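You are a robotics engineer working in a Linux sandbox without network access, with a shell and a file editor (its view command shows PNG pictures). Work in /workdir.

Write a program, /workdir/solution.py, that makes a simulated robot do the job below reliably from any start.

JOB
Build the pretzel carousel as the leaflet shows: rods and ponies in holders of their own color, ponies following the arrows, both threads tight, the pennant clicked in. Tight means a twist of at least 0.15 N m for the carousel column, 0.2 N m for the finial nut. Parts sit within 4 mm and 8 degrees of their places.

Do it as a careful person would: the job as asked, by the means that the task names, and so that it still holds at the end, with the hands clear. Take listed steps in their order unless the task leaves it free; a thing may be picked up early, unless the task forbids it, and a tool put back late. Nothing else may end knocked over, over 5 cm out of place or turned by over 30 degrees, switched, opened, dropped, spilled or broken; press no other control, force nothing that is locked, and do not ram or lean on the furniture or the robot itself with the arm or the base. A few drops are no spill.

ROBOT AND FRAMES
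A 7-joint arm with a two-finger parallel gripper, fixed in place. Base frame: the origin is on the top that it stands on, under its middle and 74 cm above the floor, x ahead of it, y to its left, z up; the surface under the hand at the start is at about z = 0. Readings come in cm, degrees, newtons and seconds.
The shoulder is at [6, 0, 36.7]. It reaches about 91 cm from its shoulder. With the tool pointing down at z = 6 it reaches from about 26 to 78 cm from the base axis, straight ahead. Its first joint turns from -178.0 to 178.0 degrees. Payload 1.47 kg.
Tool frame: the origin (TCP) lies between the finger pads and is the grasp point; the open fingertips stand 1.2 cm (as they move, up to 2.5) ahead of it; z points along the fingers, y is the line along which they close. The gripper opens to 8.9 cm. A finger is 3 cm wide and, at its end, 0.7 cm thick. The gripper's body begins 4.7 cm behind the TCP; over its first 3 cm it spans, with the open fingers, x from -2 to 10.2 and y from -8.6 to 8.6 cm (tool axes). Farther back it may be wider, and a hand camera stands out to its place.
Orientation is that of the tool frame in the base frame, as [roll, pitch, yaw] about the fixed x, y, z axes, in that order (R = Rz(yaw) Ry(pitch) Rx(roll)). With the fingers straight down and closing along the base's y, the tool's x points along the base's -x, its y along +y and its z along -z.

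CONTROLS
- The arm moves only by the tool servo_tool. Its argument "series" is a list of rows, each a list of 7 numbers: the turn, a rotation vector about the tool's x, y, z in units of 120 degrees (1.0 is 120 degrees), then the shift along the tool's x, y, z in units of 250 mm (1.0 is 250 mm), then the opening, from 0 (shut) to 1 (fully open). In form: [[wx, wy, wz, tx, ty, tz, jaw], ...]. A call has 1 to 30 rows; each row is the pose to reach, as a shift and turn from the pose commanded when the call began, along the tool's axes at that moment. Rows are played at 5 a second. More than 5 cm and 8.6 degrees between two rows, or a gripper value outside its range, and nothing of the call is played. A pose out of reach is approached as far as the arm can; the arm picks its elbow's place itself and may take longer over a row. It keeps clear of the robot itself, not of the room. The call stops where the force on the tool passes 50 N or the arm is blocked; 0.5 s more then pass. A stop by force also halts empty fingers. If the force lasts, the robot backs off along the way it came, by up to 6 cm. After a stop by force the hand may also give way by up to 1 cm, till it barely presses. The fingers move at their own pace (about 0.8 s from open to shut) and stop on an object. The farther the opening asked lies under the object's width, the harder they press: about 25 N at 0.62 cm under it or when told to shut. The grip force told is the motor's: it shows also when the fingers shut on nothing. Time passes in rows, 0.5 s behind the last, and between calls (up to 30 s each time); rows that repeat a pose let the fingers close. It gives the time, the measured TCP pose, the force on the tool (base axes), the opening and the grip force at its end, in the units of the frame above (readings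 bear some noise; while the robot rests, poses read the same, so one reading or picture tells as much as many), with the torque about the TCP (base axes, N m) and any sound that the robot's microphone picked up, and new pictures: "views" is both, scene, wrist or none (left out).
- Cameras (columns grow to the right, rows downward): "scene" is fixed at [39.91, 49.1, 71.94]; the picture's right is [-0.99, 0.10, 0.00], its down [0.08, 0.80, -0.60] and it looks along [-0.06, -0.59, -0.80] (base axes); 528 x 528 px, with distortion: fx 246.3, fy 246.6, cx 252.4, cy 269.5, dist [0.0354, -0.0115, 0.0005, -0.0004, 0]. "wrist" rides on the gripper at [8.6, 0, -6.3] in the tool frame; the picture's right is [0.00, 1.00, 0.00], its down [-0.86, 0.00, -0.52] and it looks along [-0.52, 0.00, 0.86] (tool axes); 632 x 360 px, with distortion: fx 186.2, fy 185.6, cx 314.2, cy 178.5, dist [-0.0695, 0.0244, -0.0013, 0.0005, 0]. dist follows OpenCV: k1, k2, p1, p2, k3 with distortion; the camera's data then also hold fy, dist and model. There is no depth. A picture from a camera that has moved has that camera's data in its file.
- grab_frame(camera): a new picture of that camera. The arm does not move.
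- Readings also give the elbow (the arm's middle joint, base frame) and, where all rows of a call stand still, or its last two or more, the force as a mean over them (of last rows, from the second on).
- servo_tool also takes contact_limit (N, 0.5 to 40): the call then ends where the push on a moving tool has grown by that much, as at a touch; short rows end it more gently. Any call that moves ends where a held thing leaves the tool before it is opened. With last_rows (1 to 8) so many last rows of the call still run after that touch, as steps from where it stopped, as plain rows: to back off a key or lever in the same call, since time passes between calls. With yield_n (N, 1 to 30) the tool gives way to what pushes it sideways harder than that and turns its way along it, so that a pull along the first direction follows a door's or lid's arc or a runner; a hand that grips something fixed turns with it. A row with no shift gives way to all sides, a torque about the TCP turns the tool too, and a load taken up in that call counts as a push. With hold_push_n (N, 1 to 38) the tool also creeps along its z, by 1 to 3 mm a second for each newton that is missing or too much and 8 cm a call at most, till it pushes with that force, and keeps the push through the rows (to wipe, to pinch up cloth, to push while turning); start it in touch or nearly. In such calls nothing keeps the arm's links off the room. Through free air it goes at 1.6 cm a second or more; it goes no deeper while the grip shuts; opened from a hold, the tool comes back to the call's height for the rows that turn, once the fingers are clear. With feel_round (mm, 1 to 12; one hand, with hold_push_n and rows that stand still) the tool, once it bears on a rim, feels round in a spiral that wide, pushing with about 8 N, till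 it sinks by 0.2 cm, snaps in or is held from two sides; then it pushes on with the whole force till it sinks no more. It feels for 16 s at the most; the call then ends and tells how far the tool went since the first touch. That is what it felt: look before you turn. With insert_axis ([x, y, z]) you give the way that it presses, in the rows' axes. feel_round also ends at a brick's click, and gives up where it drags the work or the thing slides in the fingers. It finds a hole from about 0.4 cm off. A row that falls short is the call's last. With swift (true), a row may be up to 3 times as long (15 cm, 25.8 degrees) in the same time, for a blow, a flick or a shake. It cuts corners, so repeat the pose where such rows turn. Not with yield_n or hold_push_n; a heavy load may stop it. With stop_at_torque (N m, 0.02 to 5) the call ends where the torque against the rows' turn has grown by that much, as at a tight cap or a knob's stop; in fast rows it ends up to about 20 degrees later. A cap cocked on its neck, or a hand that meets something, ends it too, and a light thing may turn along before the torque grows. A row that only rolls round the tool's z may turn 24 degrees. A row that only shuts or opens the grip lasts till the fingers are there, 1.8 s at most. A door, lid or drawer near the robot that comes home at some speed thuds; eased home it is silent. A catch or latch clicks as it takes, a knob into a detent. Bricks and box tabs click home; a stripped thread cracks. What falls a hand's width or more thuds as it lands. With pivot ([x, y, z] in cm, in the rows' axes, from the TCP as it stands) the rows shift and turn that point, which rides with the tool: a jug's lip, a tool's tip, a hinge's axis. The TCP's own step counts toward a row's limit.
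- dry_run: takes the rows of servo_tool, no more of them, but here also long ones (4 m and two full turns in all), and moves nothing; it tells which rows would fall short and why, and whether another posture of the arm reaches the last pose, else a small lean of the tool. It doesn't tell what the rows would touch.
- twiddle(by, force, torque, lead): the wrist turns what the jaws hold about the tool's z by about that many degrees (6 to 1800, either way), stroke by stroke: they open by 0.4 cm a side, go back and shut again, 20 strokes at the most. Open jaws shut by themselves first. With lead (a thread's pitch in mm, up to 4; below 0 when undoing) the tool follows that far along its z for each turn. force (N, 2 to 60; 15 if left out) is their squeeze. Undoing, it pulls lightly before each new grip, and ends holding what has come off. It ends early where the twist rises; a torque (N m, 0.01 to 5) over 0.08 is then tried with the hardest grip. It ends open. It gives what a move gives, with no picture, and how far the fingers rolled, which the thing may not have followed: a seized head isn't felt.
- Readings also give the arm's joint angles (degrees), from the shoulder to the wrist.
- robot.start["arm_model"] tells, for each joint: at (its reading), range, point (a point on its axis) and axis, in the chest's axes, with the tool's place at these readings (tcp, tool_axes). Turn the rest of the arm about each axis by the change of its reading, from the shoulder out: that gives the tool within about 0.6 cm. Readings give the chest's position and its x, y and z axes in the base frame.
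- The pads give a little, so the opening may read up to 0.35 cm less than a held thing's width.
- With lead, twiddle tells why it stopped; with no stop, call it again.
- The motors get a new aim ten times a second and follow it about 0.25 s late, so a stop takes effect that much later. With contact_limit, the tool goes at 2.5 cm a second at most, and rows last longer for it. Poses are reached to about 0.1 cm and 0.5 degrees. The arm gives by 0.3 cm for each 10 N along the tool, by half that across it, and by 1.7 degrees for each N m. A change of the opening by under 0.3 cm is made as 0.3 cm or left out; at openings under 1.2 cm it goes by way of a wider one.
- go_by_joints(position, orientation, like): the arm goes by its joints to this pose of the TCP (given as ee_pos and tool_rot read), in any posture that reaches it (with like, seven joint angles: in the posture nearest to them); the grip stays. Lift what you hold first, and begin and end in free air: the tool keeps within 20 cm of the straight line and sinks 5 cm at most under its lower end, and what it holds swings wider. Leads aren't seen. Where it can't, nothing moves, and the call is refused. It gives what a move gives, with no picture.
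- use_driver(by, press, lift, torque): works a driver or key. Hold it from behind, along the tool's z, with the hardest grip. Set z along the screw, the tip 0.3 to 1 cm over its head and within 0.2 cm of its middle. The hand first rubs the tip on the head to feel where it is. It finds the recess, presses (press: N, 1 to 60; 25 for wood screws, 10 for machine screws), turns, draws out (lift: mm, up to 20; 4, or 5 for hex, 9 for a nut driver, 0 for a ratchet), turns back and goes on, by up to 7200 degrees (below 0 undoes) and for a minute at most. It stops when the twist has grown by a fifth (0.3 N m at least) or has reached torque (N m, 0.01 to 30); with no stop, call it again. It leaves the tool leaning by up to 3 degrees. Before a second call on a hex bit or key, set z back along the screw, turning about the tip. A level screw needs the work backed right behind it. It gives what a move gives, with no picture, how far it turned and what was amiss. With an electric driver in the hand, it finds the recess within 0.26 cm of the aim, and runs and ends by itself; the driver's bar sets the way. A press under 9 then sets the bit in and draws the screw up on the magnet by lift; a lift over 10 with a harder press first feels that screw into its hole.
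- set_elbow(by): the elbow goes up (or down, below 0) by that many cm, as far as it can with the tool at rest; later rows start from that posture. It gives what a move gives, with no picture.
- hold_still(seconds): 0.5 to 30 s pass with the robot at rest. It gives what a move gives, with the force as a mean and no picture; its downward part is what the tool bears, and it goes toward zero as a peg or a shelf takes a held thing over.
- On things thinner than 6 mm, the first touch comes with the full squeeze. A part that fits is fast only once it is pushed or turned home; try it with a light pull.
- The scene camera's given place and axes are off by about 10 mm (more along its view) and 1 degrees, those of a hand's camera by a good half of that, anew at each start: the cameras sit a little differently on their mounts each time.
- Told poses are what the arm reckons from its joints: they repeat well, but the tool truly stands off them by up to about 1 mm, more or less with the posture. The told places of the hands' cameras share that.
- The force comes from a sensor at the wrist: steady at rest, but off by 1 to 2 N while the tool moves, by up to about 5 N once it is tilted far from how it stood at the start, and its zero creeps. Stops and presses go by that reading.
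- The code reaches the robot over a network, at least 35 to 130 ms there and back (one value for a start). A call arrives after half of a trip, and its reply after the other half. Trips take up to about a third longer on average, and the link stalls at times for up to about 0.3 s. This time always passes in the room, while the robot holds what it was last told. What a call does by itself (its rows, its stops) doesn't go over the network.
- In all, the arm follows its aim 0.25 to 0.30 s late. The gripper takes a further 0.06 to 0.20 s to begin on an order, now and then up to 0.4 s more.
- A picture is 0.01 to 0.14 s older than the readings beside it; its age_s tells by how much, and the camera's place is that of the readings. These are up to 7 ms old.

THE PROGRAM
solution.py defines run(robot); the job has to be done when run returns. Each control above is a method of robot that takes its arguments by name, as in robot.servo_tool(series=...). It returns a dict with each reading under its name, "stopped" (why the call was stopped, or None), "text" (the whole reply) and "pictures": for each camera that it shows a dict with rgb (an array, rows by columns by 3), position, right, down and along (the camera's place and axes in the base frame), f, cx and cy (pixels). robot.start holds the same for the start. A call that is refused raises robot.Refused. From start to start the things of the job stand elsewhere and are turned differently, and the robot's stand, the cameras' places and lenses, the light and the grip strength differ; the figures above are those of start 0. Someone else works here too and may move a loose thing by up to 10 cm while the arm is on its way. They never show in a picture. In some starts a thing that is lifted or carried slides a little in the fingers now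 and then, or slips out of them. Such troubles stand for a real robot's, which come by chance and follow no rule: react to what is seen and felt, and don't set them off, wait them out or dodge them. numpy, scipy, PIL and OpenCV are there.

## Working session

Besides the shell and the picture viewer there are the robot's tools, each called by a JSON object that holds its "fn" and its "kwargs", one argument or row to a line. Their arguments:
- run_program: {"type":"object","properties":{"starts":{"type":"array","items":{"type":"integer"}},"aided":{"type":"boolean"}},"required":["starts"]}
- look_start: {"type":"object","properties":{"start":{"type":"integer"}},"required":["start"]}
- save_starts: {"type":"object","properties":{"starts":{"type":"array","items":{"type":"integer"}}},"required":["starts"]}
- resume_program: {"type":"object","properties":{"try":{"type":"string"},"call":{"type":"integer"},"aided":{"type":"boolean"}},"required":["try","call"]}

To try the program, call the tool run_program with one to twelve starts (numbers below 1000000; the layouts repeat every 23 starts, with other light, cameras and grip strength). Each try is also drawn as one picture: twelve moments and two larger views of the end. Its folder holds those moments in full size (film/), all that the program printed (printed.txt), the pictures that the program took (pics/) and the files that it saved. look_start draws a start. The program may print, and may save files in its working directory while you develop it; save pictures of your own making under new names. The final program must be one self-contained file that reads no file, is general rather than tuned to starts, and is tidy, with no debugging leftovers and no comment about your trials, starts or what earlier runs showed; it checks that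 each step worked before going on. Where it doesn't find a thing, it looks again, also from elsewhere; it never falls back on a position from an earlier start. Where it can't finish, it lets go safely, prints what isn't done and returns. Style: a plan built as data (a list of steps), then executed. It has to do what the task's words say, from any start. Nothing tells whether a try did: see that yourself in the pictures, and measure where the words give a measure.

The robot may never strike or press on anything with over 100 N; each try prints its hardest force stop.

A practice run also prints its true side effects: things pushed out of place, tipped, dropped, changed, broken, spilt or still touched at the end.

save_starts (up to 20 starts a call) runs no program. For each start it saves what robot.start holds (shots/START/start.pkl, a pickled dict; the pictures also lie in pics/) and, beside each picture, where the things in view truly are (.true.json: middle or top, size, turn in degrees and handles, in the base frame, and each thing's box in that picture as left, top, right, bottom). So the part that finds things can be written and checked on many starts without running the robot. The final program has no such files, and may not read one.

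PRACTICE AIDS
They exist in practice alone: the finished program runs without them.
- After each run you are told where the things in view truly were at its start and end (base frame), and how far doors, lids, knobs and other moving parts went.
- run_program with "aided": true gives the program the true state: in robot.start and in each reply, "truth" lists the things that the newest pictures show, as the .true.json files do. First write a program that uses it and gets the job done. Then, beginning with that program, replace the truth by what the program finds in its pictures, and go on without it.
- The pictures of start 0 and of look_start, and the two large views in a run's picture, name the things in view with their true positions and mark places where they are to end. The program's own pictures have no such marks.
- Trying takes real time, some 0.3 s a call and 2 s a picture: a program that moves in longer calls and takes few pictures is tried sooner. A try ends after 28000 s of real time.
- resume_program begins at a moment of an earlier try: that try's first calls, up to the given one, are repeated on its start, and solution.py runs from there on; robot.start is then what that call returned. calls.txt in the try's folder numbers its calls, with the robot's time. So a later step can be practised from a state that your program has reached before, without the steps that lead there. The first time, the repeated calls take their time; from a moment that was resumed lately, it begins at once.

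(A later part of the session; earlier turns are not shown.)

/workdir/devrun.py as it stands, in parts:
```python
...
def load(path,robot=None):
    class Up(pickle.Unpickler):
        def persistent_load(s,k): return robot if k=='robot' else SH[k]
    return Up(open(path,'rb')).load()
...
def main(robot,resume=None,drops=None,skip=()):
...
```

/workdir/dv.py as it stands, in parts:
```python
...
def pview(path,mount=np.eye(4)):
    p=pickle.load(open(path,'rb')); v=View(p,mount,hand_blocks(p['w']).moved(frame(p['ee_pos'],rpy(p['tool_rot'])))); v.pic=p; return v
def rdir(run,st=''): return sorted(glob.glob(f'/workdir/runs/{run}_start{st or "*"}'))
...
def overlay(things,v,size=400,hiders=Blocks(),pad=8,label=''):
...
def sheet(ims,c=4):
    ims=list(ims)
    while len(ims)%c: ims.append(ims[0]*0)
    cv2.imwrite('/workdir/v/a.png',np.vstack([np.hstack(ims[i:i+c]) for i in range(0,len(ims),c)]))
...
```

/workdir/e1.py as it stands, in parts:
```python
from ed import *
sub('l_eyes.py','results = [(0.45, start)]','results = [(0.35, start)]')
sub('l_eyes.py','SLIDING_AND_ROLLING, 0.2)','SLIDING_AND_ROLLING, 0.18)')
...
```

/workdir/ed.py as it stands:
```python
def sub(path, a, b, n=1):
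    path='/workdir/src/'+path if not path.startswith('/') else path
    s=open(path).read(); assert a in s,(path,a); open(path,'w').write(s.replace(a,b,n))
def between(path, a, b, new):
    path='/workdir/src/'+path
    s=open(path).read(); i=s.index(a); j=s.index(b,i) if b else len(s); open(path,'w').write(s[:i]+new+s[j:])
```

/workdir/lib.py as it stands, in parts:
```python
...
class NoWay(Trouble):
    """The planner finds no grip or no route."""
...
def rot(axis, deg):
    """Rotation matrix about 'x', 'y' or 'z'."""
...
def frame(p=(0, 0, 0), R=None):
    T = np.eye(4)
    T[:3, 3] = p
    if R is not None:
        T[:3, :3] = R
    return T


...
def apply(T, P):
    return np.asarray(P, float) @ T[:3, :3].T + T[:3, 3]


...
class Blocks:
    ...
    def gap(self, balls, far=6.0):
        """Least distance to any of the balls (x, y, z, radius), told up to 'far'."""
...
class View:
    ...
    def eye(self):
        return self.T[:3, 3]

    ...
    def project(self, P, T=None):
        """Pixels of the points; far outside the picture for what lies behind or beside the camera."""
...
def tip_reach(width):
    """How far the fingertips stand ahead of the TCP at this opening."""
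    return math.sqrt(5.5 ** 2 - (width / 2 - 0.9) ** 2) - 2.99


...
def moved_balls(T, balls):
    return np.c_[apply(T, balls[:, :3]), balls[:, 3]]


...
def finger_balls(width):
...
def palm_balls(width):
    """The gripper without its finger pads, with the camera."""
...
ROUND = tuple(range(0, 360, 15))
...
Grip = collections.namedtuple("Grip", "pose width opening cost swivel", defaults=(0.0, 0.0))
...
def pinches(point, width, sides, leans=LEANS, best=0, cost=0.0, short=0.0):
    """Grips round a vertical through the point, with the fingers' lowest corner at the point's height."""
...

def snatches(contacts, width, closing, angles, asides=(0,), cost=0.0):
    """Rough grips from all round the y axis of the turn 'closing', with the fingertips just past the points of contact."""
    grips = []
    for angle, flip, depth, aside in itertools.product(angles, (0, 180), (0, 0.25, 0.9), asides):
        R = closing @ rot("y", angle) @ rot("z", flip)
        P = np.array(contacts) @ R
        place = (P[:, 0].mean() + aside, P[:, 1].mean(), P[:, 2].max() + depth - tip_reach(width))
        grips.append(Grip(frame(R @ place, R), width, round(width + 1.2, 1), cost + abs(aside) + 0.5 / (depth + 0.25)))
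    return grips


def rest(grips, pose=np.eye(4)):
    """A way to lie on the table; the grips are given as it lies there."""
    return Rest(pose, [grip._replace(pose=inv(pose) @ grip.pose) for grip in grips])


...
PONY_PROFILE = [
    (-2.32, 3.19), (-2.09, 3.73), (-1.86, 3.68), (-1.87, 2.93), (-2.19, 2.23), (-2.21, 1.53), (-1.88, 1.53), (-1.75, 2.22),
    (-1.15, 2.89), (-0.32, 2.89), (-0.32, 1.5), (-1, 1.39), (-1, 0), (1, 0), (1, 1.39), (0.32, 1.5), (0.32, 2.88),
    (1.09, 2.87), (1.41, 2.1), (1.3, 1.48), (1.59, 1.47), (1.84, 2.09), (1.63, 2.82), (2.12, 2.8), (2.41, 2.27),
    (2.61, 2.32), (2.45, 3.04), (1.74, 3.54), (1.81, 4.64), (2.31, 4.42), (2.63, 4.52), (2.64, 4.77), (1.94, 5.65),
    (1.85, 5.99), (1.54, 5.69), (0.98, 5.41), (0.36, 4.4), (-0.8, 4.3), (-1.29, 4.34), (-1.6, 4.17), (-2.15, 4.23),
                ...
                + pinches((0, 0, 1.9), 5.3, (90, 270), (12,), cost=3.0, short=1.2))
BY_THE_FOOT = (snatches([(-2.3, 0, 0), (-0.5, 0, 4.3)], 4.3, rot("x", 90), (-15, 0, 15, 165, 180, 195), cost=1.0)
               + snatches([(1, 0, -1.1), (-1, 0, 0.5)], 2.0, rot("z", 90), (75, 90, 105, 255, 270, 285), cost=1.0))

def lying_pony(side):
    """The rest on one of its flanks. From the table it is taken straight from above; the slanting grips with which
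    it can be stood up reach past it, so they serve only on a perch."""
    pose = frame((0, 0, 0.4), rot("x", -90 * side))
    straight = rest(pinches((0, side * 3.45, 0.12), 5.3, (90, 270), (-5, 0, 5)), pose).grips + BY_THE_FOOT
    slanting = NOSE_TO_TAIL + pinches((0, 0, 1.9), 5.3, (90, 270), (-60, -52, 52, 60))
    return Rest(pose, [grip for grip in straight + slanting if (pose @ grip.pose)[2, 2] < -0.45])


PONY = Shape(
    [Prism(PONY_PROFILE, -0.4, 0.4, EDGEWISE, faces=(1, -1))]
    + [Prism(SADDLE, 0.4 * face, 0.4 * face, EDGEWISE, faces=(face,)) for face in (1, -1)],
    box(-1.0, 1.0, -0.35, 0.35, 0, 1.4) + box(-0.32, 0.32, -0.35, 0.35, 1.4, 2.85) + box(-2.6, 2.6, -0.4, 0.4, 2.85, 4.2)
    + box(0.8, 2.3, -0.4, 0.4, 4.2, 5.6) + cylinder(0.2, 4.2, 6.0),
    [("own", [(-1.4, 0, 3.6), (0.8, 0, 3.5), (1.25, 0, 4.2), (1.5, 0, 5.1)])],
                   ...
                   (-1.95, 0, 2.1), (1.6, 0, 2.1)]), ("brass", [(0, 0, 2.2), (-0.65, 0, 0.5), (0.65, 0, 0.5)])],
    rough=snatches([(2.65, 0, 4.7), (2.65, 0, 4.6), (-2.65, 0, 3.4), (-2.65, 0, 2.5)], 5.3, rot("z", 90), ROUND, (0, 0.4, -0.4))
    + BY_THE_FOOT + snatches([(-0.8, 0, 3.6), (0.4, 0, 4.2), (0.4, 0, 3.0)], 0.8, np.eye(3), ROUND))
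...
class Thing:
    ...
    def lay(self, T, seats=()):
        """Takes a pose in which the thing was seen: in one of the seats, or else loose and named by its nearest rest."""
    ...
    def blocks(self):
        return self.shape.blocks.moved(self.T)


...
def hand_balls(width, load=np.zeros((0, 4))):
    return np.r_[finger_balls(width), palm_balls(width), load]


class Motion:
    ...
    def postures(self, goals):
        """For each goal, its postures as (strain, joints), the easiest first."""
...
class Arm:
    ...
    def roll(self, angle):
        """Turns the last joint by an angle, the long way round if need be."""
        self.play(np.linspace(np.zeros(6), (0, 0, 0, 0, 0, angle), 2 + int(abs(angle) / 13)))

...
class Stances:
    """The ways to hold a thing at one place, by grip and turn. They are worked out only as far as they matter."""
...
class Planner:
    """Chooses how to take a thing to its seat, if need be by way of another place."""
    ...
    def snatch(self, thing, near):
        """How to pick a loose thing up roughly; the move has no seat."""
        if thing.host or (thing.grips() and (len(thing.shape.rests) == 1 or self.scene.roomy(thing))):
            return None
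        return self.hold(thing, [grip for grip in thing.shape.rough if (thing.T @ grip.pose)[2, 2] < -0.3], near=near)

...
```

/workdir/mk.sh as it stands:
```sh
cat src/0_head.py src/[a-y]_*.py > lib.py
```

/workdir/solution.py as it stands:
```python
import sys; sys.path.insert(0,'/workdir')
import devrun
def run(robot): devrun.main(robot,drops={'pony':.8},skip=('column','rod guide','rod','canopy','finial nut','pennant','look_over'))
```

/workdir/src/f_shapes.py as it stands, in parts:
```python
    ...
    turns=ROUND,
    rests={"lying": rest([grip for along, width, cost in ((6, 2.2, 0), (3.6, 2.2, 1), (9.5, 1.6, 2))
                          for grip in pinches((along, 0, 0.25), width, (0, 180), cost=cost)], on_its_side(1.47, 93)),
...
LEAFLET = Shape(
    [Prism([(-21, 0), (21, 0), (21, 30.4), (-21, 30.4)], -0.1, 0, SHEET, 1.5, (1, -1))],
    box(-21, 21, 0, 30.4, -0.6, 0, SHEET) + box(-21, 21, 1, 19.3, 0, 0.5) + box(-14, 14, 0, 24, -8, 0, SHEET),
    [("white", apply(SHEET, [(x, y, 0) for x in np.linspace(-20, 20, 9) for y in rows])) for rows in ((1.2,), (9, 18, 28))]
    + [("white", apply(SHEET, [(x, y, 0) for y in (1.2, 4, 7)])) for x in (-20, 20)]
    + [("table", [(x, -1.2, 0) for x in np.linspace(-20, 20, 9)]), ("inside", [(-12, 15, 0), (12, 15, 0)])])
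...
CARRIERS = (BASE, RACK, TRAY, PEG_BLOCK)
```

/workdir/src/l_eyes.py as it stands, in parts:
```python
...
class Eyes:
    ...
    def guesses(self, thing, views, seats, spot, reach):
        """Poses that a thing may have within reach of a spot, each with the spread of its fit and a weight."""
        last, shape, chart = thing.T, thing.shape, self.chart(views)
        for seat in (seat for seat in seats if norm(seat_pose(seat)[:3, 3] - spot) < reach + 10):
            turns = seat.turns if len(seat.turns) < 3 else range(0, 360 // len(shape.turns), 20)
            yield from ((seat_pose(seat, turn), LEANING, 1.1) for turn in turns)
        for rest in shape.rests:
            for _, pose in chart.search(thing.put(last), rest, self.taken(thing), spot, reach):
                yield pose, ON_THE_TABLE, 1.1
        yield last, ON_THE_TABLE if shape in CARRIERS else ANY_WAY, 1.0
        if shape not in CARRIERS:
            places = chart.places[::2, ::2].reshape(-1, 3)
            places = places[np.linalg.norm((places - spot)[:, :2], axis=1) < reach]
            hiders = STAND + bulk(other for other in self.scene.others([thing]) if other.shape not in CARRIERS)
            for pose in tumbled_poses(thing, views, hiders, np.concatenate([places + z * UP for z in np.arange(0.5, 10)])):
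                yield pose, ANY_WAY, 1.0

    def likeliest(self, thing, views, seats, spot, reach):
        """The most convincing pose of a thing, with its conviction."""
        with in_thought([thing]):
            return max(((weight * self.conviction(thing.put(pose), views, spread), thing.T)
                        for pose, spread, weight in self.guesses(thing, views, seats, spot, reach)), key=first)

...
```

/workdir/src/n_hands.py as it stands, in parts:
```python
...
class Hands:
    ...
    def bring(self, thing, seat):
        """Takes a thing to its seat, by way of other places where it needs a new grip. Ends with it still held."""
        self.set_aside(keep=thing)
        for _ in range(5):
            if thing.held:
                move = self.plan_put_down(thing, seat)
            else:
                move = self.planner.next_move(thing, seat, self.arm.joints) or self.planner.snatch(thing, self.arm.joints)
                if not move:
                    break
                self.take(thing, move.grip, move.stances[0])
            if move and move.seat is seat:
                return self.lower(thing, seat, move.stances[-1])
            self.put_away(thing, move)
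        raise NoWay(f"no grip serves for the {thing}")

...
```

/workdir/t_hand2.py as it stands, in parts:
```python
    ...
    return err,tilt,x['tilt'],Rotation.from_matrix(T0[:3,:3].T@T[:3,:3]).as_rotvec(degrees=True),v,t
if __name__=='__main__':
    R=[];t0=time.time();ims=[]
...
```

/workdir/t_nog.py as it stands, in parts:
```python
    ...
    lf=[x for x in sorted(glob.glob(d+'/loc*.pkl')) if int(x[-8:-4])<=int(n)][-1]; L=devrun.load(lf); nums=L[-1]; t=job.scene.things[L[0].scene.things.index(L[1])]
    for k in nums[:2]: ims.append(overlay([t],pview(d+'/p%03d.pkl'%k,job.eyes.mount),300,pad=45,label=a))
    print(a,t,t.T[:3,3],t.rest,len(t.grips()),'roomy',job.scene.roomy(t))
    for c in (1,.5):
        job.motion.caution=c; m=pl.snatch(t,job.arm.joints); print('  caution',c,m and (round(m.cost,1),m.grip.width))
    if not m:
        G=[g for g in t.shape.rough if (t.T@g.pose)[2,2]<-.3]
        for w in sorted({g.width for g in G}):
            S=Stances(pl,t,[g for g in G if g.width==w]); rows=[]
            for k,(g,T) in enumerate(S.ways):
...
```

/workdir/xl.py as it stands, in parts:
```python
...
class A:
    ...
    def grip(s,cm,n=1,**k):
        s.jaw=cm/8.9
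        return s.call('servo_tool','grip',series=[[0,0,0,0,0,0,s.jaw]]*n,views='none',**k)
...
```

View /workdir/v/a.png

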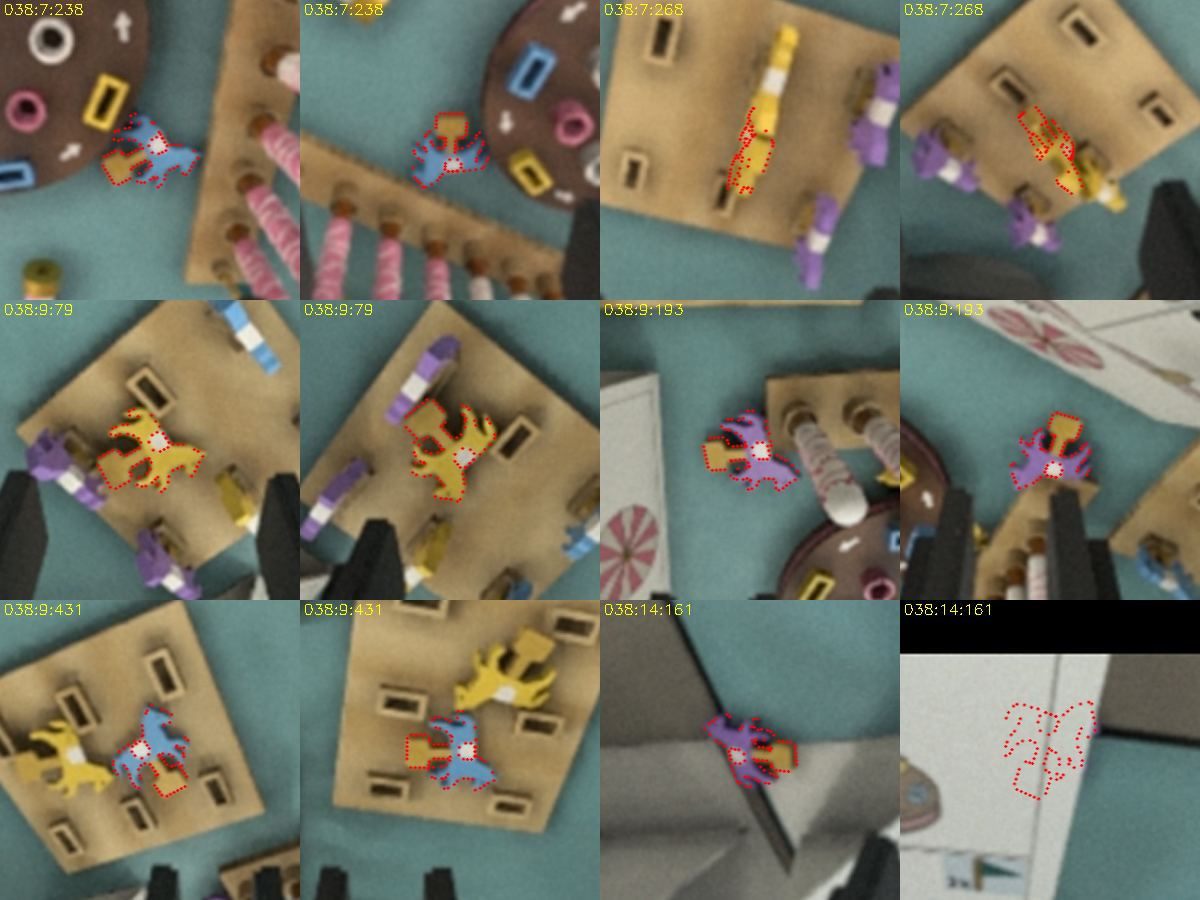

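```bash
cd /workdir && grep -n "class Prism" -A32 src/b_solids.py; cat src/i_motion.py | sed -n 1,60p
```

```text
131:class Prism:
132-    """A polygon (counter-clockwise; clockwise for a hole) drawn out from z0 to z1. With z0 == z1 it is paint."""
133-
134-    def __init__(self, polygon, z0, z1, T=np.eye(4), pitch=0.3, faces=(1,)):
135-        self.T = T
136-        corners = np.c_[np.array(polygon, float), np.zeros(len(polygon))]
137-        self.paint = z0 == z1
138-        rows = []
139-        for a, b in zip(corners, np.roll(corners, -1, axis=0)):
140-            side = np.cross(b - a, UP) / norm(b - a)
141-            for face in faces if norm(b - a) > 0.25 else ():
142-                P = spaced(a, b, pitch, 0.1) + (z1 if face > 0 else z0) * UP
143-                rows.append(np.c_[P, np.tile(np.r_[b - a, side, face * UP], (len(P), 1))])
144-        self.rows = np.concatenate(rows)
145-
146-    def outline(self, eye):
147-        P, along, side, cap = np.split(self.rows, 4, axis=1)
148-        sees_side, sees_cap = ((eye - P) * side).sum(axis=1) > 0, ((eye - P) * cap).sum(axis=1) > 0
149-        if self.paint:
150-            return np.c_[P, along, side][sees_cap]
151-        return np.c_[P, along, side + cap][sees_side != sees_cap]
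152-
153-
# ---------------------------------------------------------------- postures and routes

BRANCHES = [(0, 0), (30, 0), (-30, 0), (60, 0), (-60, 0), (85, 0), (-85, 0), (30, 1), (-30, 1), (60, 1), (-60, 1)]
LEAST_SLACK = np.array([8, 8, 8, 3.5, 10, 12, 12])
WRIST_BEND = 145.0
FOLD_MARGIN = 1.8
ARM_MARGIN = 2.5
TRAVEL_MARGIN = 2.2


def padded(balls, margin):
    return balls + (0, 0, 0, margin)


def hand_balls(width, load=np.zeros((0, 4))):
    return np.r_[finger_balls(width), palm_balls(width), load]


class Motion:
    """Finds postures and routes that keep the arm, and the balls that ride on its tool, off given blocks.
    All margins are scaled by 'caution'."""

    def __init__(self, start):
        self.kin, self.caution = Kinematics(start), 1.0
        self.kin.limits[5, 1] = min(self.kin.limits[5, 1], WRIST_BEND)

    def fold(self, Q):
        """How far the forearm and the wrist are from meeting the upper arm."""
        P, upper, outer = arm_centres(self.kin.links(Q)), ARM_LINKS == 1, ARM_LINKS >= 4
        apart = ARM_BALLS[upper, 3:] + ARM_BALLS[outer, 3] + np.where(ARM_LINKS[outer] == 4, 1.3, 4.3)
        return (np.linalg.norm(P[:, upper, None] - P[:, None, outer], axis=3) - apart).min(axis=(1, 2))

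    def within_limits(self, Q):
        return (self.kin.slack(Q) > LEAST_SLACK * self.caution).all(axis=-1) & (self.fold(Q) > FOLD_MARGIN * self.caution)

    def strain(self, Q):
        """Cost of postures: near a limit or a singularity the arm is apt to swing its elbow."""
        tight = np.maximum(0, 1 - np.c_[self.kin.slack(Q) / LEAST_SLACK, self.fold(Q) / FOLD_MARGIN] / 3).sum(axis=-1)
        return (2.5 * tight + np.abs(Q[..., 2]) / 45 + 1.2 * (np.abs(Q[..., 4]) > 100)
                + 1.5 * np.maximum(0, 1 - np.abs(Q[..., 5]) / 20) + 2 * np.maximum(0, 1 - Q[..., 3] / 40))

    def postures(self, goals):
        """For each goal, its postures as (strain, joints), the easiest first."""
        found = [[] for _ in goals]
        for roll, flip in BRANCHES if len(goals) else ():
            Q, ok = self.kin.solve(goals, roll, flip)
            strain = self.strain(Q)
            for k in np.flatnonzero(ok & self.within_limits(Q)):
                found[k].append((strain[k], Q[k]))
        return [sorted(options, key=first) for options in found]

    def spare(self, q, riders, blocks):
        """Room to spare in one posture; below 0 something is too near."""
        links = self.kin.links(q[None])[0]
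        arm = np.c_[arm_centres(links), ARM_BALLS[:, 3]]
        riders = moved_balls(links[6] @ self.kin.tool, riders)
        trunk, outer = arm[ARM_LINKS <= 2], np.r_[arm[ARM_LINKS == 5], riders[::3]]
        own = (np.linalg.norm(trunk[:, None, :3] - outer[:, :3], axis=2) - trunk[:, 3:] - outer[:, 3]).min()
        own = min(own - 1.0, self.fold(q[None])[0] - 0.5)
        return min(blocks.gap(padded(arm[ARM_LINKS > 0], ARM_MARGIN * max(self.caution, 0.8))), blocks.gap(riders), own)
```

```bash
cd /workdir && python3 - <<'E'
from ed import *
between('f_shapes.py','def snatches','def rest(','''def snatches(contacts, middle, width, closing, angles, cost=0.0):
    """Rough grips from all round the y axis of the turn 'closing', with the fingertips just past the points of contact."""
    grips = []
    for angle, flip, depth, play in itertools.product(angles, (0, 180), (0, 0.25, 0.9), (1.2, 0.7)):
        R = closing @ rot("y", angle) @ rot("z", flip)
        place = (*(middle @ R)[:2], (contacts @ R)[:, 2].max() + depth - tip_reach(width))
        grips.append(Grip(frame(R @ place, R), width, round(width + play, 1), cost + 0.5 / (depth + 0.25) + 5 * (1.2 - play)))
    return grips


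def edge_snatches(profile):
    """Rough grips on the rim of a flat thing in the x-z plane, wherever the pads meet two points that face each other."""
    rim = np.insert(np.linspace(profile, np.roll(profile, -1, axis=0), 8).reshape(-1, 2), 1, 0, axis=1)
    grips = []
    for angle, offset in itertools.product(range(0, 180, 10), np.arange(-7, 7, 0.6)):
        closing = rot("y", angle) @ rot("z", 90)
        _, along, across = (rim @ closing).T
        swept, pressed = (np.abs(across - offset) < half for half in (1.75, 1.25))
        low, high = along[swept].min(initial=9), along[swept].max(initial=-9)
        pairs = itertools.product(*(np.flatnonzero(pressed & (np.abs(along - end) < 0.05)) for end in (low, high)))
        skew, pair = min(((abs(across[i] - across[j]), [i, j]) for i, j in pairs), default=(9, None))
        if skew < 0.27 * (high - low) and high - low > 1.5:
            grips += snatches(rim[pair], closing @ (0, (low + high) / 2, offset), round(high - low, 1), closing,
                              (70, 90, 110, 250, 270, 290), 1 + 10 * skew / (high - low))
    return grips


''')
between('f_shapes.py','BY_THE_FOOT = ','\n\ndef lying_pony','')
sub('f_shapes.py','''    straight = rest(pinches((0, side * 3.45, 0.12), 5.3, (90, 270), (-5, 0, 5)), pose).grips + BY_THE_FOOT
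''','''    straight = rest(pinches((0, side * 3.45, 0.12), 5.3, (90, 270), (-5, 0, 5))
                    + pinches((0, side * -0.3, 0.12), 2.0, (90, 270), (0,), cost=1.0), pose).grips
''')
between('f_shapes.py','    rough=snatches(','\n\nCANOPY','''    rough=snatches([(2.65, 0, 4.7), (-2.65, 0, 3.4), (2.6, 0, 2.3)], (0, 0, 3.5), 5.3, rot("z", 90), ROUND)
    + snatches([(-0.8, 0, 3.6), (0.4, 0, 4.2), (0.4, 0, 3.0)], (0, 0, 3.6), 0.8, np.eye(3), ROUND)
    + edge_snatches(PONY_PROFILE))''')
sub('/workdir/t_nog.py',"for w in sorted({g.width for g in G}):","for w in [0]:")
sub('/workdir/t_nog.py',"[g for g in G if g.width==w]","G")
sub('/workdir/t_nog.py',"job.motion.caution=c; m=pl.snatch(t,job.arm.joints); print('  caution',c,m and (round(m.cost,1),m.grip.width))","job.motion.caution=c; t0=time.time(); m=pl.snatch(t,job.arm.joints); print('  caution',c,m and (float(round(m.cost,1)),float(m.grip.width),float(m.grip.opening)),'%.0fs'%(time.time()-t0))\n        if m: break")
E
sh mk.sh; time python3 -c "
from lib import *
print(len(PONY.rough), len(edge_snatches(PONY_PROFILE))//72, collections.Counter(float(g.width) for g in PONY.rough[::72]))"; python3 t_nog.py 038:7:238 038:7:268 038:9:79 038:9:193 038:9:431 038:14:161
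```

```text
5760 72 Counter({5.3: 14, 5.4: 8, 5.2: 8, 6.0: 7, 6.6: 6, 5.6: 6, 0.8: 4, 5.8: 4, 6.4: 3, 2.0: 2, 1.7: 2, 4.4: 2, 5.7: 2, 4.9: 2, 1.9: 1, 3.4: 1, 3.7: 1, 4.7: 1, 4.3: 1, 6.3: 1, 5.9: 1, 4.6: 1, 4.5: 1, 5.1: 1})
038:7:238 blue pony [ 25.37 -27.24   0.4 ] on its left 28 roomy False
  caution 1 (6.6, 5.3, 6.5) 6s
038:7:268 yellow pony [28.61  3.51  2.39] upright 0 roomy False
  caution 1 None 1s
  caution 0.5 None 1s
   w 0 624 ik 624 best fing/palm/own [[-0.02, 0.01, 0.6], [-0.02, -0.04, 0.35], [-0.19, 1.39, 0.35]]
038:9:79 yellow pony [  3.03 -48.96   2.64] on its left 0 roomy False
  caution 1 (5.6, 5.7, 6.9) 5s
038:9:193 purple pony [ 22.26 -43.52   0.25] on its left 0 roomy False
  caution 1 (2.3, 1.7, 2.9) 2s
038:9:431 blue pony [  8.46 -40.05   1.26] on its left 28 roomy False
  caution 1 (5.3, 4.6, 5.8) 5s
038:14:161 purple pony [ 55.63 -32.99   0.19] on its left 28 roomy False
  caution 1 None 6s
  caution 0.5 None 6s
   w 0 2700 ik 2664 best fing/palm/own [[-0.68, -0.44, 0.41], [-0.69, -0.44, 0.67], [-0.72, -0.13, 0.74]]
real	0m0.852s
user	0m0.976s
sys	0m0.053s
```

```bash
cd /workdir && cat > sol_drop.py <<'E'
import sys; sys.path.insert(0,'/workdir')
import devrun
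def run(robot): devrun.main(robot,drops={'pony':.8},skip=('canopy','finial nut','pennant'))
E
cp sol_drop.py solution.py
```

```text
(no output)
```

{"fn": "run_program", "kwargs": {
  "starts": [1,3],
  "aided": true
}}

```text
start 1: the program ran to its end; ended at 1493 s after 728 calls; force stops 0; side effects: none; picture: runs/039_start1/film.png
truly, at the start (base frame, cm): carousel base middle [43.0, 6.9, 2.1], turned -141.0 degrees; rod guide middle [60.6, 15.7, 1.0], turned -141.0 degrees; pink pretzel rod middle [25.3, 1.3, 7.4], turned 40.0 degrees; white pretzel rod middle [32.6, -7.4, 7.4], turned 40.0 degrees; pink pretzel rod middle [27.7, -1.6, 7.4], turned 40.0 degrees; white pretzel rod middle [35.0, -10.4, 7.4], turned 40.0 degrees; pink pretzel rod middle [30.2, -4.5, 7.4], turned 40.0 degrees; white pretzel rod middle [37.4, -13.3, 7.4], turned 40.0 degrees; blue pony middle [26.7, -18.1, 4.0], turned -153.0 degrees; yellow pony middle [29.4, -23.5, 4.0], turned -153.0 degrees; purple pony middle [32.2, -28.8, 4.0], turned -153.0 degrees; blue pony middle [19.0, -22.0, 4.0], turned -153.0 degrees; yellow pony middle [21.8, -27.4, 4.0], turned -153.0 degrees; purple pony middle [24.5, -32.7, 4.0], turned -153.0 degrees; striped canopy middle [84.3, 20.9, 2.9], turned 115.0 degrees; carousel column middle [48.9, 32.4, 1.1], turned 15.0 degrees
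truly, at the end (base frame, cm): carousel base middle [43.0, 6.9, 2.1], turned -141.0 degrees; rod guide middle [43.0, 6.9, 11.4], turned -141.0 degrees; pink pretzel rod middle [46.9, 7.6, 8.8], turned 24.0 degrees; white pretzel rod middle [44.3, 10.7, 8.8], turned 99.0 degrees; pink pretzel rod middle [41.5, 3.2, 8.8], turned -36.0 degrees; white pretzel rod middle [45.4, 3.8, 8.8], turned -52.0 degrees; pink pretzel rod middle [40.4, 10.0, 8.8], turned 159.0 degrees; white pretzel rod middle [39.0, 6.3, 8.8], turned 99.0 degrees; blue pony middle [37.2, 2.3, 5.6], turned -51.0 degrees; yellow pony middle [41.8, 14.2, 5.6], turned -172.0 degrees; purple pony middle [36.0, 9.7, 5.6], turned -111.0 degrees; blue pony middle [48.8, 11.5, 5.6], turned 129.0 degrees; purple pony middle [49.9, 4.2, 5.6], turned 69.0 degrees; striped canopy middle [84.3, 20.9, 2.9], turned 115.0 degrees; carousel column middle [43.0, 6.9, 11.2], turned -101.0 degrees; finial nut middle [53.1, 34.6, 1.4], turned 122.0 degrees
prepared
done: make room round the base
screw on the column: the column is not where it was
screw on the column: the column is not where it was
done: screw on the column
done: seat the rod guide
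done: seat the white rod
done: seat the white rod
done: seat the white rod
done: seat the pink rod
done: seat the pink rod
done: seat the pink rod
seat the purple pony: the purple pony is not where it was
done: seat the purple pony
seat the purple pony: the held thing left the tool
done: seat the purple pony
seat the yellow pony: the held thing left the tool
seat the yellow pony: the yellow pony is not where it was
seat the yellow pony: things don't stand as planned
done: seat the yellow pony
done: seat the yellow pony
done: seat the blue pony
done: seat the blue pony
done: look over the base

start 3: the program ran to its end; ended at 1159 s after 571 calls; force stops 0; side effects: none; picture: runs/039_start3/film.png
truly, at the start (base frame, cm): carousel base middle [18.7, -35.5, 2.1], turned 94.0 degrees; rod guide middle [17.3, -52.6, 1.0], turned 88.0 degrees; pink pretzel rod middle [34.5, -18.8, 7.4], turned -86.0 degrees; white pretzel rod middle [23.1, -19.7, 7.4], turned -86.0 degrees; pink pretzel rod middle [30.7, -19.1, 7.4], turned -86.0 degrees; white pretzel rod middle [19.3, -19.9, 7.4], turned -86.0 degrees; pink pretzel rod middle [26.9, -19.4, 7.4], turned -86.0 degrees; white pretzel rod middle [15.6, -20.2, 7.4], turned -86.0 degrees; blue pony middle [29.3, -1.7, 4.0], turned 99.0 degrees; yellow pony middle [23.4, -2.7, 4.0], turned 99.0 degrees; purple pony middle [17.5, -3.7, 4.0], turned 99.0 degrees; blue pony middle [27.9, 6.8, 4.0], turned 99.0 degrees; yellow pony middle [22.0, 5.8, 4.0], turned 99.0 degrees; purple pony middle [16.1, 4.8, 4.0], turned 99.0 degrees; striped canopy middle [29.1, -73.4, 2.9], turned -151.0 degrees; carousel column middle [33.7, -43.2, 1.1], turned -177.0 degrees
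truly, at the end (base frame, cm): carousel base middle [18.7, -35.5, 2.1], turned 94.0 degrees; rod guide middle [18.8, -35.5, 11.4], turned 153.0 degrees; pink pretzel rod middle [16.5, -32.2, 8.8], turned -101.0 degrees; white pretzel rod middle [14.7, -35.8, 8.8], turned -159.0 degrees; pink pretzel rod middle [17.0, -39.1, 8.8], turned -116.0 degrees; white pretzel rod middle [20.9, -38.8, 8.8], turned -56.0 degrees; pink pretzel rod middle [22.7, -35.3, 8.8], turned 4.0 degrees; white pretzel rod middle [20.5, -31.9, 8.8], turned -36.0 degrees; blue pony middle [18.3, -28.2, 5.6], turned -176.0 degrees; yellow pony middle [4.1, -37.6, 2.5], turned -145.0 degrees; purple pony middle [12.5, -39.7, 5.6], turned -57.0 degrees; blue pony middle [19.2, -42.9, 5.6], turned 4.0 degrees; yellow pony middle [25.4, -38.9, 5.6], turned 63.0 degrees; purple pony middle [24.9, -31.5, 5.6], turned 123.0 degrees; striped canopy middle [29.1, -73.4, 2.9], turned -151.0 degrees; carousel column middle [18.7, -35.5, 11.2], turned 176.0 degrees
prepared
done: make room round the base
done: screw on the column
done: seat the rod guide
done: seat the pink rod
done: seat the pink rod
done: seat the pink rod
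done: seat the white rod
done: seat the white rod
done: seat the white rod
seat the blue pony: the held thing left the tool
done: seat the blue pony
seat the blue pony: the held thing left the tool
done: seat the blue pony
seat the yellow pony: the held thing left the tool
seat the yellow pony: the yellow pony is not where it was
done: seat the yellow pony
seat the purple pony: the held thing left the tool
done: seat the purple pony
done: seat the purple pony
seat the yellow pony: no grip serves for the yellow pony
seat the yellow pony: no grip serves for the yellow pony
seat the yellow pony: no grip serves for the yellow pony
seat the yellow pony: no grip serves for the yellow pony
seat the yellow pony: no grip serves for the yellow pony
seat the yellow pony: no grip serves for the yellow pony
seat the yellow pony: no grip serves for the yellow pony
not done: seat the yellow pony
not done: look over the base
```

```bash
cd /workdir; for s in 1 3; do echo == $s; python3 ep.py 039:$s | grep -v "rod\|shut 2.6" | cut -c1-120 ; done
```

```text
== 1
34 prepared
44   shut 2.9>2.2 at [47.88,32.65,3.02] [179.9,-15.1,-16.1]
44 the column is not where it was
53   loc column n3 0.91 t93 true [48.9,32.2,1.1] t93 e0.1
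61   shut 2.8>2.1 at [47.95,32.54,3.08] [-180.0,15.1,163.2]
61 the column is not where it was
70   loc column n3 0.90 t93 true [48.9,32.1,1.1] t93 e0.1
78   shut 2.8>1.6 at [47.68,32.6,3.41] [-179.8,-30.3,-17.2]
98   shut 2.8>1.6 at [32.88,38.65,13.77] [180.0,0.0,42.8]
119   shut 3.4>2.2 at [43.25,7.68,10.66] [-179.8,45.1,68.7]
126 screw on the column  DONE
135   shut 3.9>2.8 at [60.29,16.05,3.58] [179.9,-36.3,-51.2]
203   shut 2.5>1.4 at [32.62,-7.54,14.26] [-179.9,15.1,-20.4]
225   shut 2.5>1.4 at [30.27,-4.6,14.33] [179.9,14.9,-20.4]
247   shut 2.5>1.4 at [27.8,-1.71,14.31] [180.0,15.0,-35.3]
290   shut 6.5>5.3 at [32.08,-28.71,5.66] [-179.8,-29.9,-63.0]
292 DROP purple pony [32.1 -28.8 9.4]
297 the purple pony is not where it was
305   loc purple n3 0.83 t90 true [41.1,-20.8,0.4] t90 e0.0
313   shut 6.5>5.3 at [41.56,-20.88,2.4] [179.9,-0.1,165.0]
337   shut 6.4>5.3 at [30.85,-5.11,3.85] [-179.5,-52.0,129.6]
359   shut 6.5>5.3 at [32.02,-28.67,5.67] [180.0,-30.1,-63.6]
374 seat the purple pony  DONE
383   shut 6.5>5.3 at [24.43,-32.64,5.48] [-179.7,15.0,117.1]
396 DROP purple pony [49.9 4.1 7.3]
399 the held thing left the tool
407   loc purple n3 0.83 t90 true [39.0,-6.5,0.4] t90 e0.1
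415   shut 6.5>5.3 at [39.17,-6.1,2.47] [179.9,4.9,-102.3]
439   shut 6.4>5.2 at [30.85,-4.98,4.27] [179.6,-59.9,133.5]
452 seat the purple pony  DONE
461   shut 6.5>5.3 at [29.34,-23.45,5.49] [179.9,15.0,118.0]
466 DROP yellow pony [43.5 14.6 21.6]
469 the held thing left the tool
476   loc yellow n3 0.81 t77 true [44.4,20.9,1.2] t78 e0.0
484   shut 7.2>6.1 at [44.75,21.71,3.55] [178.4,-21.8,33.0]
486 the yellow pony is not where it was
493   loc yellow n3 0.77 t90 true [43.6,19.9,0.4] t90 e0.0
501   shut 2.9>1.6 at [41.55,23.55,2.88] [180.0,0.7,130.9]
513   loc yellow n3 0.84 t90 true [33.5,34.1,0.4] t90 e0.0
521   shut 6.4>5.3 at [33.57,34.57,2.48] [-179.9,4.8,89.7]
541   shut 6.4>5.3 at [30.85,-5.07,3.87] [179.9,-52.0,131.3]
562   shut 6.5>5.3 at [32.0,-28.84,5.5] [180.0,15.0,117.3]
571 things don't stand as planned
583 seat the yellow pony  DONE
593   shut 6.5>5.3 at [21.67,-27.37,5.44] [-179.9,15.0,117.6]
609 seat the yellow pony  DONE
617   shut 6.4>5.3 at [26.54,-18.01,5.54] [-179.9,30.1,117.2]
632 seat the blue pony  DONE
640   shut 6.5>5.3 at [18.95,-22.15,5.48] [179.9,15.1,-64.3]
687   shut 6.5>5.3 at [31.83,-28.79,5.44] [179.9,15.1,116.3]
704 seat the blue pony  DONE
712 look over the base  DONE
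712 end real 1207s cpu 175s mem 314
== 3
28 prepared
36   shut 3.4>2.2 at [36.15,-43.15,3.07] [-179.9,15.1,-176.9]
57   shut 2.8>1.6 at [38.89,-39.33,13.84] [-179.8,0.1,3.0]
78   shut 3.4>2.2 at [18.16,-36.12,10.67] [-179.7,45.1,-131.0]
86 screw on the column  DONE
95   shut 3.9>2.8 at [17.57,-52.61,3.65] [180.0,-36.1,178.2]
251   shut 6.5>5.3 at [29.76,-1.75,5.6] [-179.9,37.9,10.0]
256 DROP blue pony [30.8 -26.8 15.8]
259 the held thing left the tool
266   loc blue n3 0.74 t90 true [35.3,-31.2,0.4] t90 e0.2
274   shut 6.5>5.3 at [35.54,-31.79,2.49] [-179.9,5.1,-49.3]
294   shut 6.5>5.3 at [30.66,-19.43,4.11] [-180.0,-44.7,7.0]
325 seat the blue pony  DONE
333   shut 6.5>5.3 at [28.13,6.69,5.45] [-179.9,15.0,9.6]
343 DROP blue pony [19.1 -43. 4.9]
346 the held thing left the tool
354   loc blue n3 0.42 t2 true [19.2,-42.9,5.6] t0 e0.2
361   loc blue n6 0.52 t1 true [19.2,-42.9,5.6] t0 e0.2
373   loc blue n6 0.57 t2 true [19.2,-42.9,5.6] t0 e0.1
384   loc blue n4 0.66 t2 true [19.2,-42.9,5.6] t0 e0.2
385 seat the blue pony  DONE
394   shut 6.5>5.3 at [24.16,-2.59,5.46] [-180.0,12.0,9.9]
399 DROP yellow pony [13.1 -36.8 24.2]
402 the held thing left the tool
409   loc yellow n3 0.40 t34 true [4.1,-37.6,2.5] t110 e21.5
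415   loc yellow n6 0.24 t0 true [4.1,-37.6,2.5] t110 e1.2
428   loc yellow n6 0.36 t0 true [4.1,-37.6,2.5] t110 e9.9
437   loc yellow n4 0.31 t32 true [4.1,-37.6,2.5] t110 e26.5
437 the yellow pony is not where it was
446   shut 6.5>5.3 at [22.17,5.76,5.5] [-179.9,22.1,10.2]
459 seat the yellow pony  DONE
467   shut 6.5>5.3 at [17.72,-3.67,5.62] [-179.8,30.0,9.7]
471 DROP purple pony [32.2 -12.3 23.8]
474 the held thing left the tool
481   loc purple n3 0.76 t90 true [28.2,-26.1,0.4] t90 e0.0
489   shut 6.5>5.2 at [28.03,-26.52,2.44] [179.9,4.9,62.2]
509   shut 6.5>5.3 at [30.38,-19.2,4.14] [180.0,-45.2,3.1]
531   shut 6.5>5.3 at [29.58,-1.77,5.46] [-179.8,15.1,10.2]
546 seat the purple pony  DONE
555   shut 6.5>5.3 at [16.68,4.8,5.1] [179.9,38.1,9.1]
568 seat the purple pony  DONE
568 no grip serves for the yellow pony
568 seat the yellow pony  DONE
568 look over the base  DONE
568 end real 1046s cpu 157s mem 341
```

```bash
cd /workdir && cat > t_loc.py <<'E'
import sys; sys.path.insert(0,'/workdir')
import devrun, os
from dv import *
def case(a):
    r,st,n=a.split(':'); d=rdir(r,st)[0]
    eyes,t,seats,spot,reach,nums=devrun.load(d+'/loc%04d.pkl'%int(n))
    return eyes,t,seats,spot,reach,[pview(d+'/p%03d.pkl'%k,eyes.mount) for k in nums]
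def crop(v,p,h=60,size=300,label=''):
    m=v.project(np.array([p]))[0]; k=size/2/h; M=np.array([[k,0,size/2-k*m[0]],[0,k,size/2-k*m[1]]])
    im=cv2.warpAffine(v.rgb.astype(np.uint8)[:,:,::-1],M,(size,size),flags=cv2.INTER_CUBIC); cv2.putText(im,label,(3,14),0,.5,(0,255,255)); return im
if __name__=='__main__':
    p=[float(x) for x in sys.argv[1].split(',')]; ims=[]
    for a in sys.argv[2:]:
        eyes,t,seats,spot,reach,V=case(a); print(a,spot,reach)
        ims+=[crop(v,p,label=a) for v in V]
    sheet(ims,4)
E
python3 t_loc.py 4.1,-37.6,2.5 039:3:415 039:3:428; sed -n 1,127p src/h_search.py
```

```text
039:3:415 [ 17.96 -21.79   6.29] 30
039:3:428 [ 17.96 -21.79   6.29] 200
# ---------------------------------------------------------------- finding things by their colours

CELL = 0.5
BORDER = 70


def colour_spots(things):
    """The things' coloured points that show from above, in groups of one colour (base frame)."""
    spots = collections.defaultdict(list)
    for thing in things:
        cover = bulk(other for other in things if other is not thing)
        for k, (colour, P) in enumerate(thing.painted(thing.shape.spots + thing.marks)):
            shown = ~cover.hides(thing.T[:3, 3] + 500 * UP, P + 0.3 * UP)
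            if shown.any() and not (colour == "green" and thing.host):
                spots[colour, thing.name, k].append(P[shown])
    return [(key[0], np.concatenate(P)) for key, P in spots.items()]


def tones_at(P, views, hiders):
    """The tones of those points that the views show."""
    seen = []
    for view in views:
        uv = view.project(P)
        seen.append(sample(view.tone, uv[view.inside(uv) & ~(hiders + view.hand).hides(view.eye, P, 0.1)]))
    return np.concatenate(seen)


def agreement(colour, P, views, hiders):
    """Mean likeness of points to a colour; the less the views show of them, the nearer to a half."""
    likeness = likenesses(tones_at(P, views, hiders))[colour]
    return (likeness.sum() + 0.25) / (len(likeness) + 0.5)


def clear_of(hiders, view):
    """A picture that is 1 where the view shows neither the hand nor the hiders."""
    rows, columns = view.rgb.shape[:2]
    rays = view.rays(grid(np.arange(2, columns, 4), np.arange(2, rows, 4))[..., :2])
    ends = view.eye + rays * (view.eye[2] / np.maximum(-rays[:, 2:], 0.2))
    hidden = (view.hand + hiders).hides(view.eye, ends, 0.4).reshape(-1, len(range(2, rows, 4))).T
    return cv2.resize(1 - hidden.astype(np.float32), (columns, rows))


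def tumbled_poses(thing, views, hiders, places):
    """Poses, any way up and at any of the places, that bring the thing's coloured points onto their colours."""
    clear, rng = [clear_of(hiders, view) for view in views], np.random.default_rng(0)
    middle = np.concatenate([P for _, P in thing.shape.body]).mean(axis=0)
    groups = [(P - middle, [shown * view.likeness(colour) + 0.25 * (1 - shown) for view, shown in zip(views, clear)])
              for (colour, _), (_, P) in zip(thing.painted(thing.shape.body), thing.shape.body)]

    def agreeing(P, pictures):
        pixels = (view.project(P) for view in views)
        seen = [np.where(view.inside(uv), sample(picture, uv), 0.25).mean(axis=-1) for view, picture, uv in zip(views, pictures, pixels)]
        return np.log(0.1 + np.array(seen)).mean(axis=0)

    def score(p, turns):
        spread = [p[:, None] + P @ turns.as_matrix().transpose(0, 2, 1) for P, _ in groups]
        return sum(len(P[0]) * (agreeing(P, pictures) + np.minimum(0, P[..., 2].min(axis=1))) for P, (_, pictures) in zip(spread, groups))

    seeds = places[np.argsort(-agreeing(places[:, None], groups[0][1]))[:60]]
    p, turns = rng.choice(seeds, 12000) + rng.normal(0, 0.7, (12000, 3)), Rotation.from_quat(rng.normal(size=(12000, 4)))
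    best = np.argsort(-score(p, turns))[:120]
    for scale in (0.5, 0.35, 0.25, 0.15, 0.1):
        best = np.repeat(best, 30)
        jolt = rng.normal(0, scale, (len(best), 6)) * (np.arange(len(best)) % 30 > 0)[:, None]
        p, turns = p[best] + jolt[:, :3], Rotation.from_rotvec(0.5 * jolt[:, 3:]) * turns[best]
        scores = score(p, turns)
        best = np.arange(0, len(p), 30) + scores.reshape(-1, 30).argmax(axis=1)
    poses, body = [], np.concatenate([P for _, P in thing.shape.body])
    for k in best[np.argsort(-scores[best])]:
        T = frame(p[k], turns[int(k)].as_matrix()) @ frame(-middle)
        if all(np.abs(apply(T, body) - apply(other, body)).max() > 1 for other in poses):
            poses.append(T)
    return poses[:10]


class Chart:
    """What several views show over the table, as layers of colour at any height."""

    def __init__(self, table, views, hiders):
        self.table, self.views = table, views
        self.places = apply(table.T, grid(*(np.arange(-h, h, CELL) for h in table.half)))
        self.layers = {("inside", 0): np.pad(np.ones(self.places.shape[:2], np.float32), BORDER)}
        self.clear = [clear_of(hiders, view) for view in views]

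    def layer(self, colour, z):
        if (colour, z) not in self.layers:
            total, weight = 0.02, 0.1
            for view, clear in zip(self.views, self.clear):
                uv = view.project(self.places + z * UP)
                shown = view.inside(uv) * sample(clear, uv)
                total, weight = total + shown * sample(view.likeness(colour), uv), weight + shown
            self.layers[colour, z] = np.pad((total / weight).astype(np.float32), BORDER, constant_values=0.2)
        return self.layers[colour, z]

    def scores(self, spots, yaw):
        """How well the spots, turned by yaw, fit with their origin at each place on the table."""
        rows, columns = self.places.shape[:2]
        score = 1.0
        for colour, P, floor in spots:
            total = np.zeros((rows, columns), np.float32)
            for (i, j, _), z in zip(np.round(P @ rot("z", yaw).T / CELL).astype(int) + BORDER, np.round(P[:, 2] * 2) / 2):
                total += self.layer(colour, z)[i:i + rows, j:j + columns]
            score = score * (floor + (1.03 - floor) * total / len(P))
        return score ** (1 / len(spots))

    def search(self, thing, rest, taken, near=(0, 0, 0), reach=np.inf):
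        """The best (score, pose) for a thing that lies that way off the taken blocks, and any rival turned about."""
        before, thing.local = thing.local, thing.shape.rests[rest].pose
        spots, blocks = [(colour, P, 0.03) for colour, P in colour_spots(thing.family())], thing.blocks()
        thing.local = before
        around = grid(np.arange(-23, 23, 0.4), np.arange(-23, 23, 0.4)).reshape(-1, 3)
        around = around[np.abs(np.minimum(blocks.nearest(around + 0.4 * UP), blocks.nearest(around + 1.2 * UP)) - 1.2) < 0.2]
        spots.append(("table", around[np.argsort(np.arctan2(around[:, 1], around[:, 0]))][::max(1, len(around) // 28)], 0.28))
        allowed = taken.nearest(self.places.reshape(-1, 3) + 0.8 * UP).reshape(self.places.shape[:2]) > 0.3
        allowed &= np.linalg.norm((self.places - near)[..., :2], axis=-1) < reach
        period = 360 if rest != "upright" or thing.marks or thing.guests else 360 / len(thing.shape.turns)
        count = math.ceil(math.radians(period) * max(np.abs(P[:, :2]).max() for _, P, _ in spots) / 0.8)
        found = []
        for yaw in np.arange(count) * period / count:
            score = self.scores(spots, yaw) * allowed
            k = np.unravel_index(np.argmax(score), score.shape)
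            found.append((score[k], flat(*self.places[k][:2], yaw_of(self.table.T) + yaw) @ thing.shape.rests[rest].pose))
        found.sort(key=first, reverse=True)
        rivals = [result for result in found if result[0] > 0.75 * found[0][0] and turn_between(result[1], found[0][1]) > 100]
        return found[:1] + rivals[:1]
```

View /workdir/v/a.png

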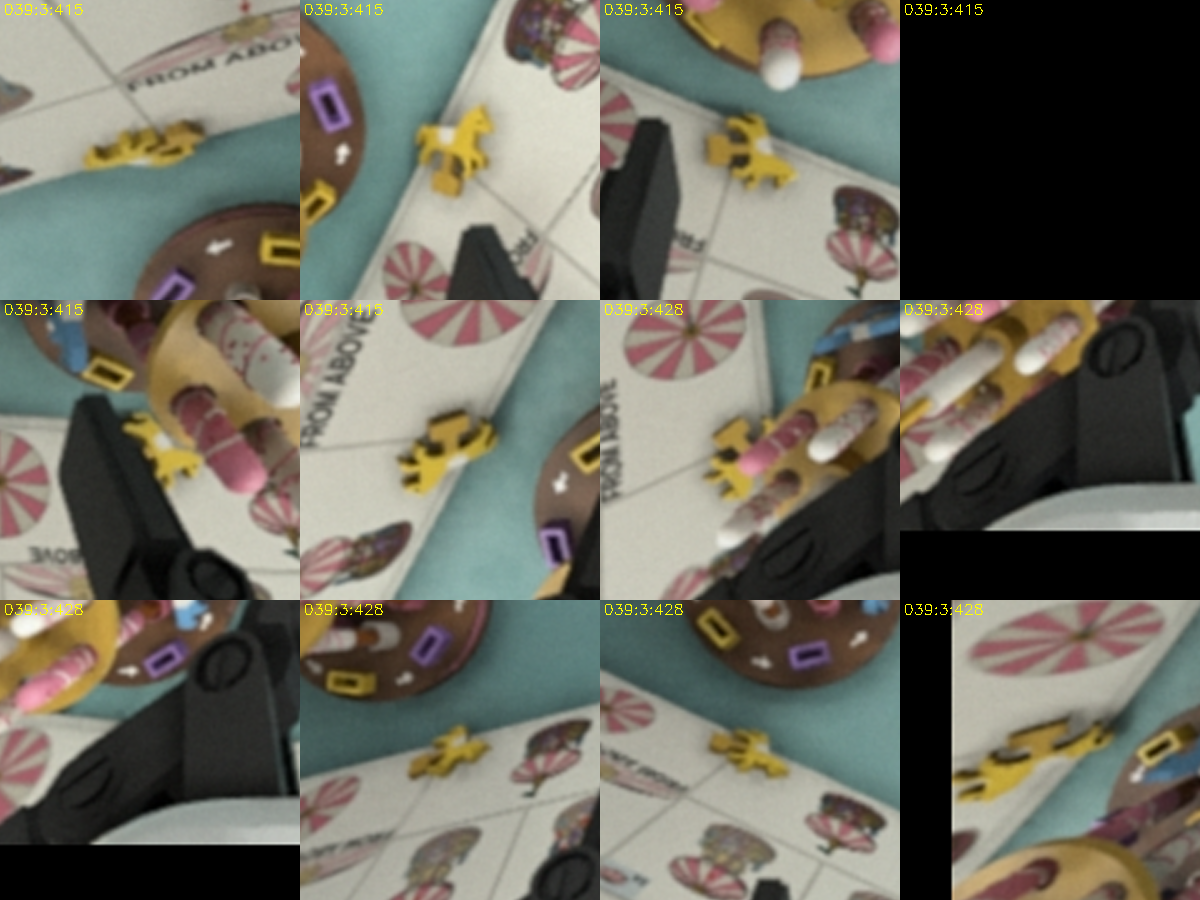

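```bash
cd /workdir && python3 - <<'E'
from ed import *
sub('l_eyes.py','if other.shape not in CARRIERS)','if other.shape not in (*CARRIERS, LEAFLET))')
sub('f_shapes.py','(9.5, 1.6, 2)','(10.1, 1.6, 2)')
sub('n_hands.py','raise NoWay(f"no grip serves for the {thing}")','raise NoWay(f"no grip serves for the {thing}", None if thing.host else thing)')
E
sh mk.sh; cat > t_loc2.py <<'E'
from t_loc import *
from t_job import why
ims=[]
for a in sys.argv[1:]:
    eyes,t,seats,spot,reach,V=case(a); t0=time.time()
    c,T=eyes.likeliest(t,V,seats,spot,reach); t.lay(T,seats); print(a,'conv %.2f'%c,apply(T,(0,0,3)),t.rest,'%.0fs'%(time.time()-t0))
    ims+=[overlay([t],v,300,pad=30) for v in V[:4]]
    pl=Planner(eyes.motion,eyes.scene)
    for c in (1,.5):
        eyes.motion.caution=c; m=pl.snatch(t,eyes.arm.joints); print('  caution',c,m and (float(round(m.cost,1)),float(m.grip.width),float(m.grip.opening)))
        if m: break
    if not m:
        S=Stances(pl,t,[g for g in t.shape.rough if (t.T@g.pose)[2,2]<-.3]); rows=[]
        for k,(g,T) in enumerate(S.ways):
            tool=T@g.pose; rows.append((bool(S.postures[k]),S.blocks.gap(moved_balls(tool,np.r_[finger_balls(g.opening),finger_balls(g.width)])),S.blocks.gap(moved_balls(tool,palm_balls(g.opening))),t.blocks().gap(moved_balls(tool,hand_balls(g.opening)))))
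        R=np.array(rows); ok=R[:,0]>0
        print('   ',len(R),'ik',ok.sum(),'best fing/palm/own',R[ok][np.argsort(-np.minimum(R[ok,1],R[ok,2]))[:3],1:].round(2).tolist())
sheet(ims,4)
E
python3 t_loc2.py 039:3:409 039:3:415 039:3:428
```

```text
039:3:409 conv 0.77 [  4.02 -37.66   2.4 ] on its left 3s
  caution 1 None
  caution 0.5 None
    2400 ik 2400 best fing/palm/own [[-0.11, 0.41, -0.11], [-0.11, 0.41, -0.03], [-0.15, 1.14, 0.15]]
039:3:415 conv 0.24 [  5.16 -37.21   3.  ] upright 6s
  caution 1 None
  caution 0.5 None
    840 ik 684 best fing/palm/own [[0.78, -0.3, 0.35], [0.77, -0.3, 0.6], [0.61, -0.32, 0.35]]
039:3:428 conv 0.36 [ 11.94 -32.36   5.58] upright 6s
  caution 1 None
  caution 0.5 None
    936 ik 926 best fing/palm/own [[1.04, 1.15, 0.4], [0.95, 1.02, 0.4], [0.92, 1.15, 0.65]]
```

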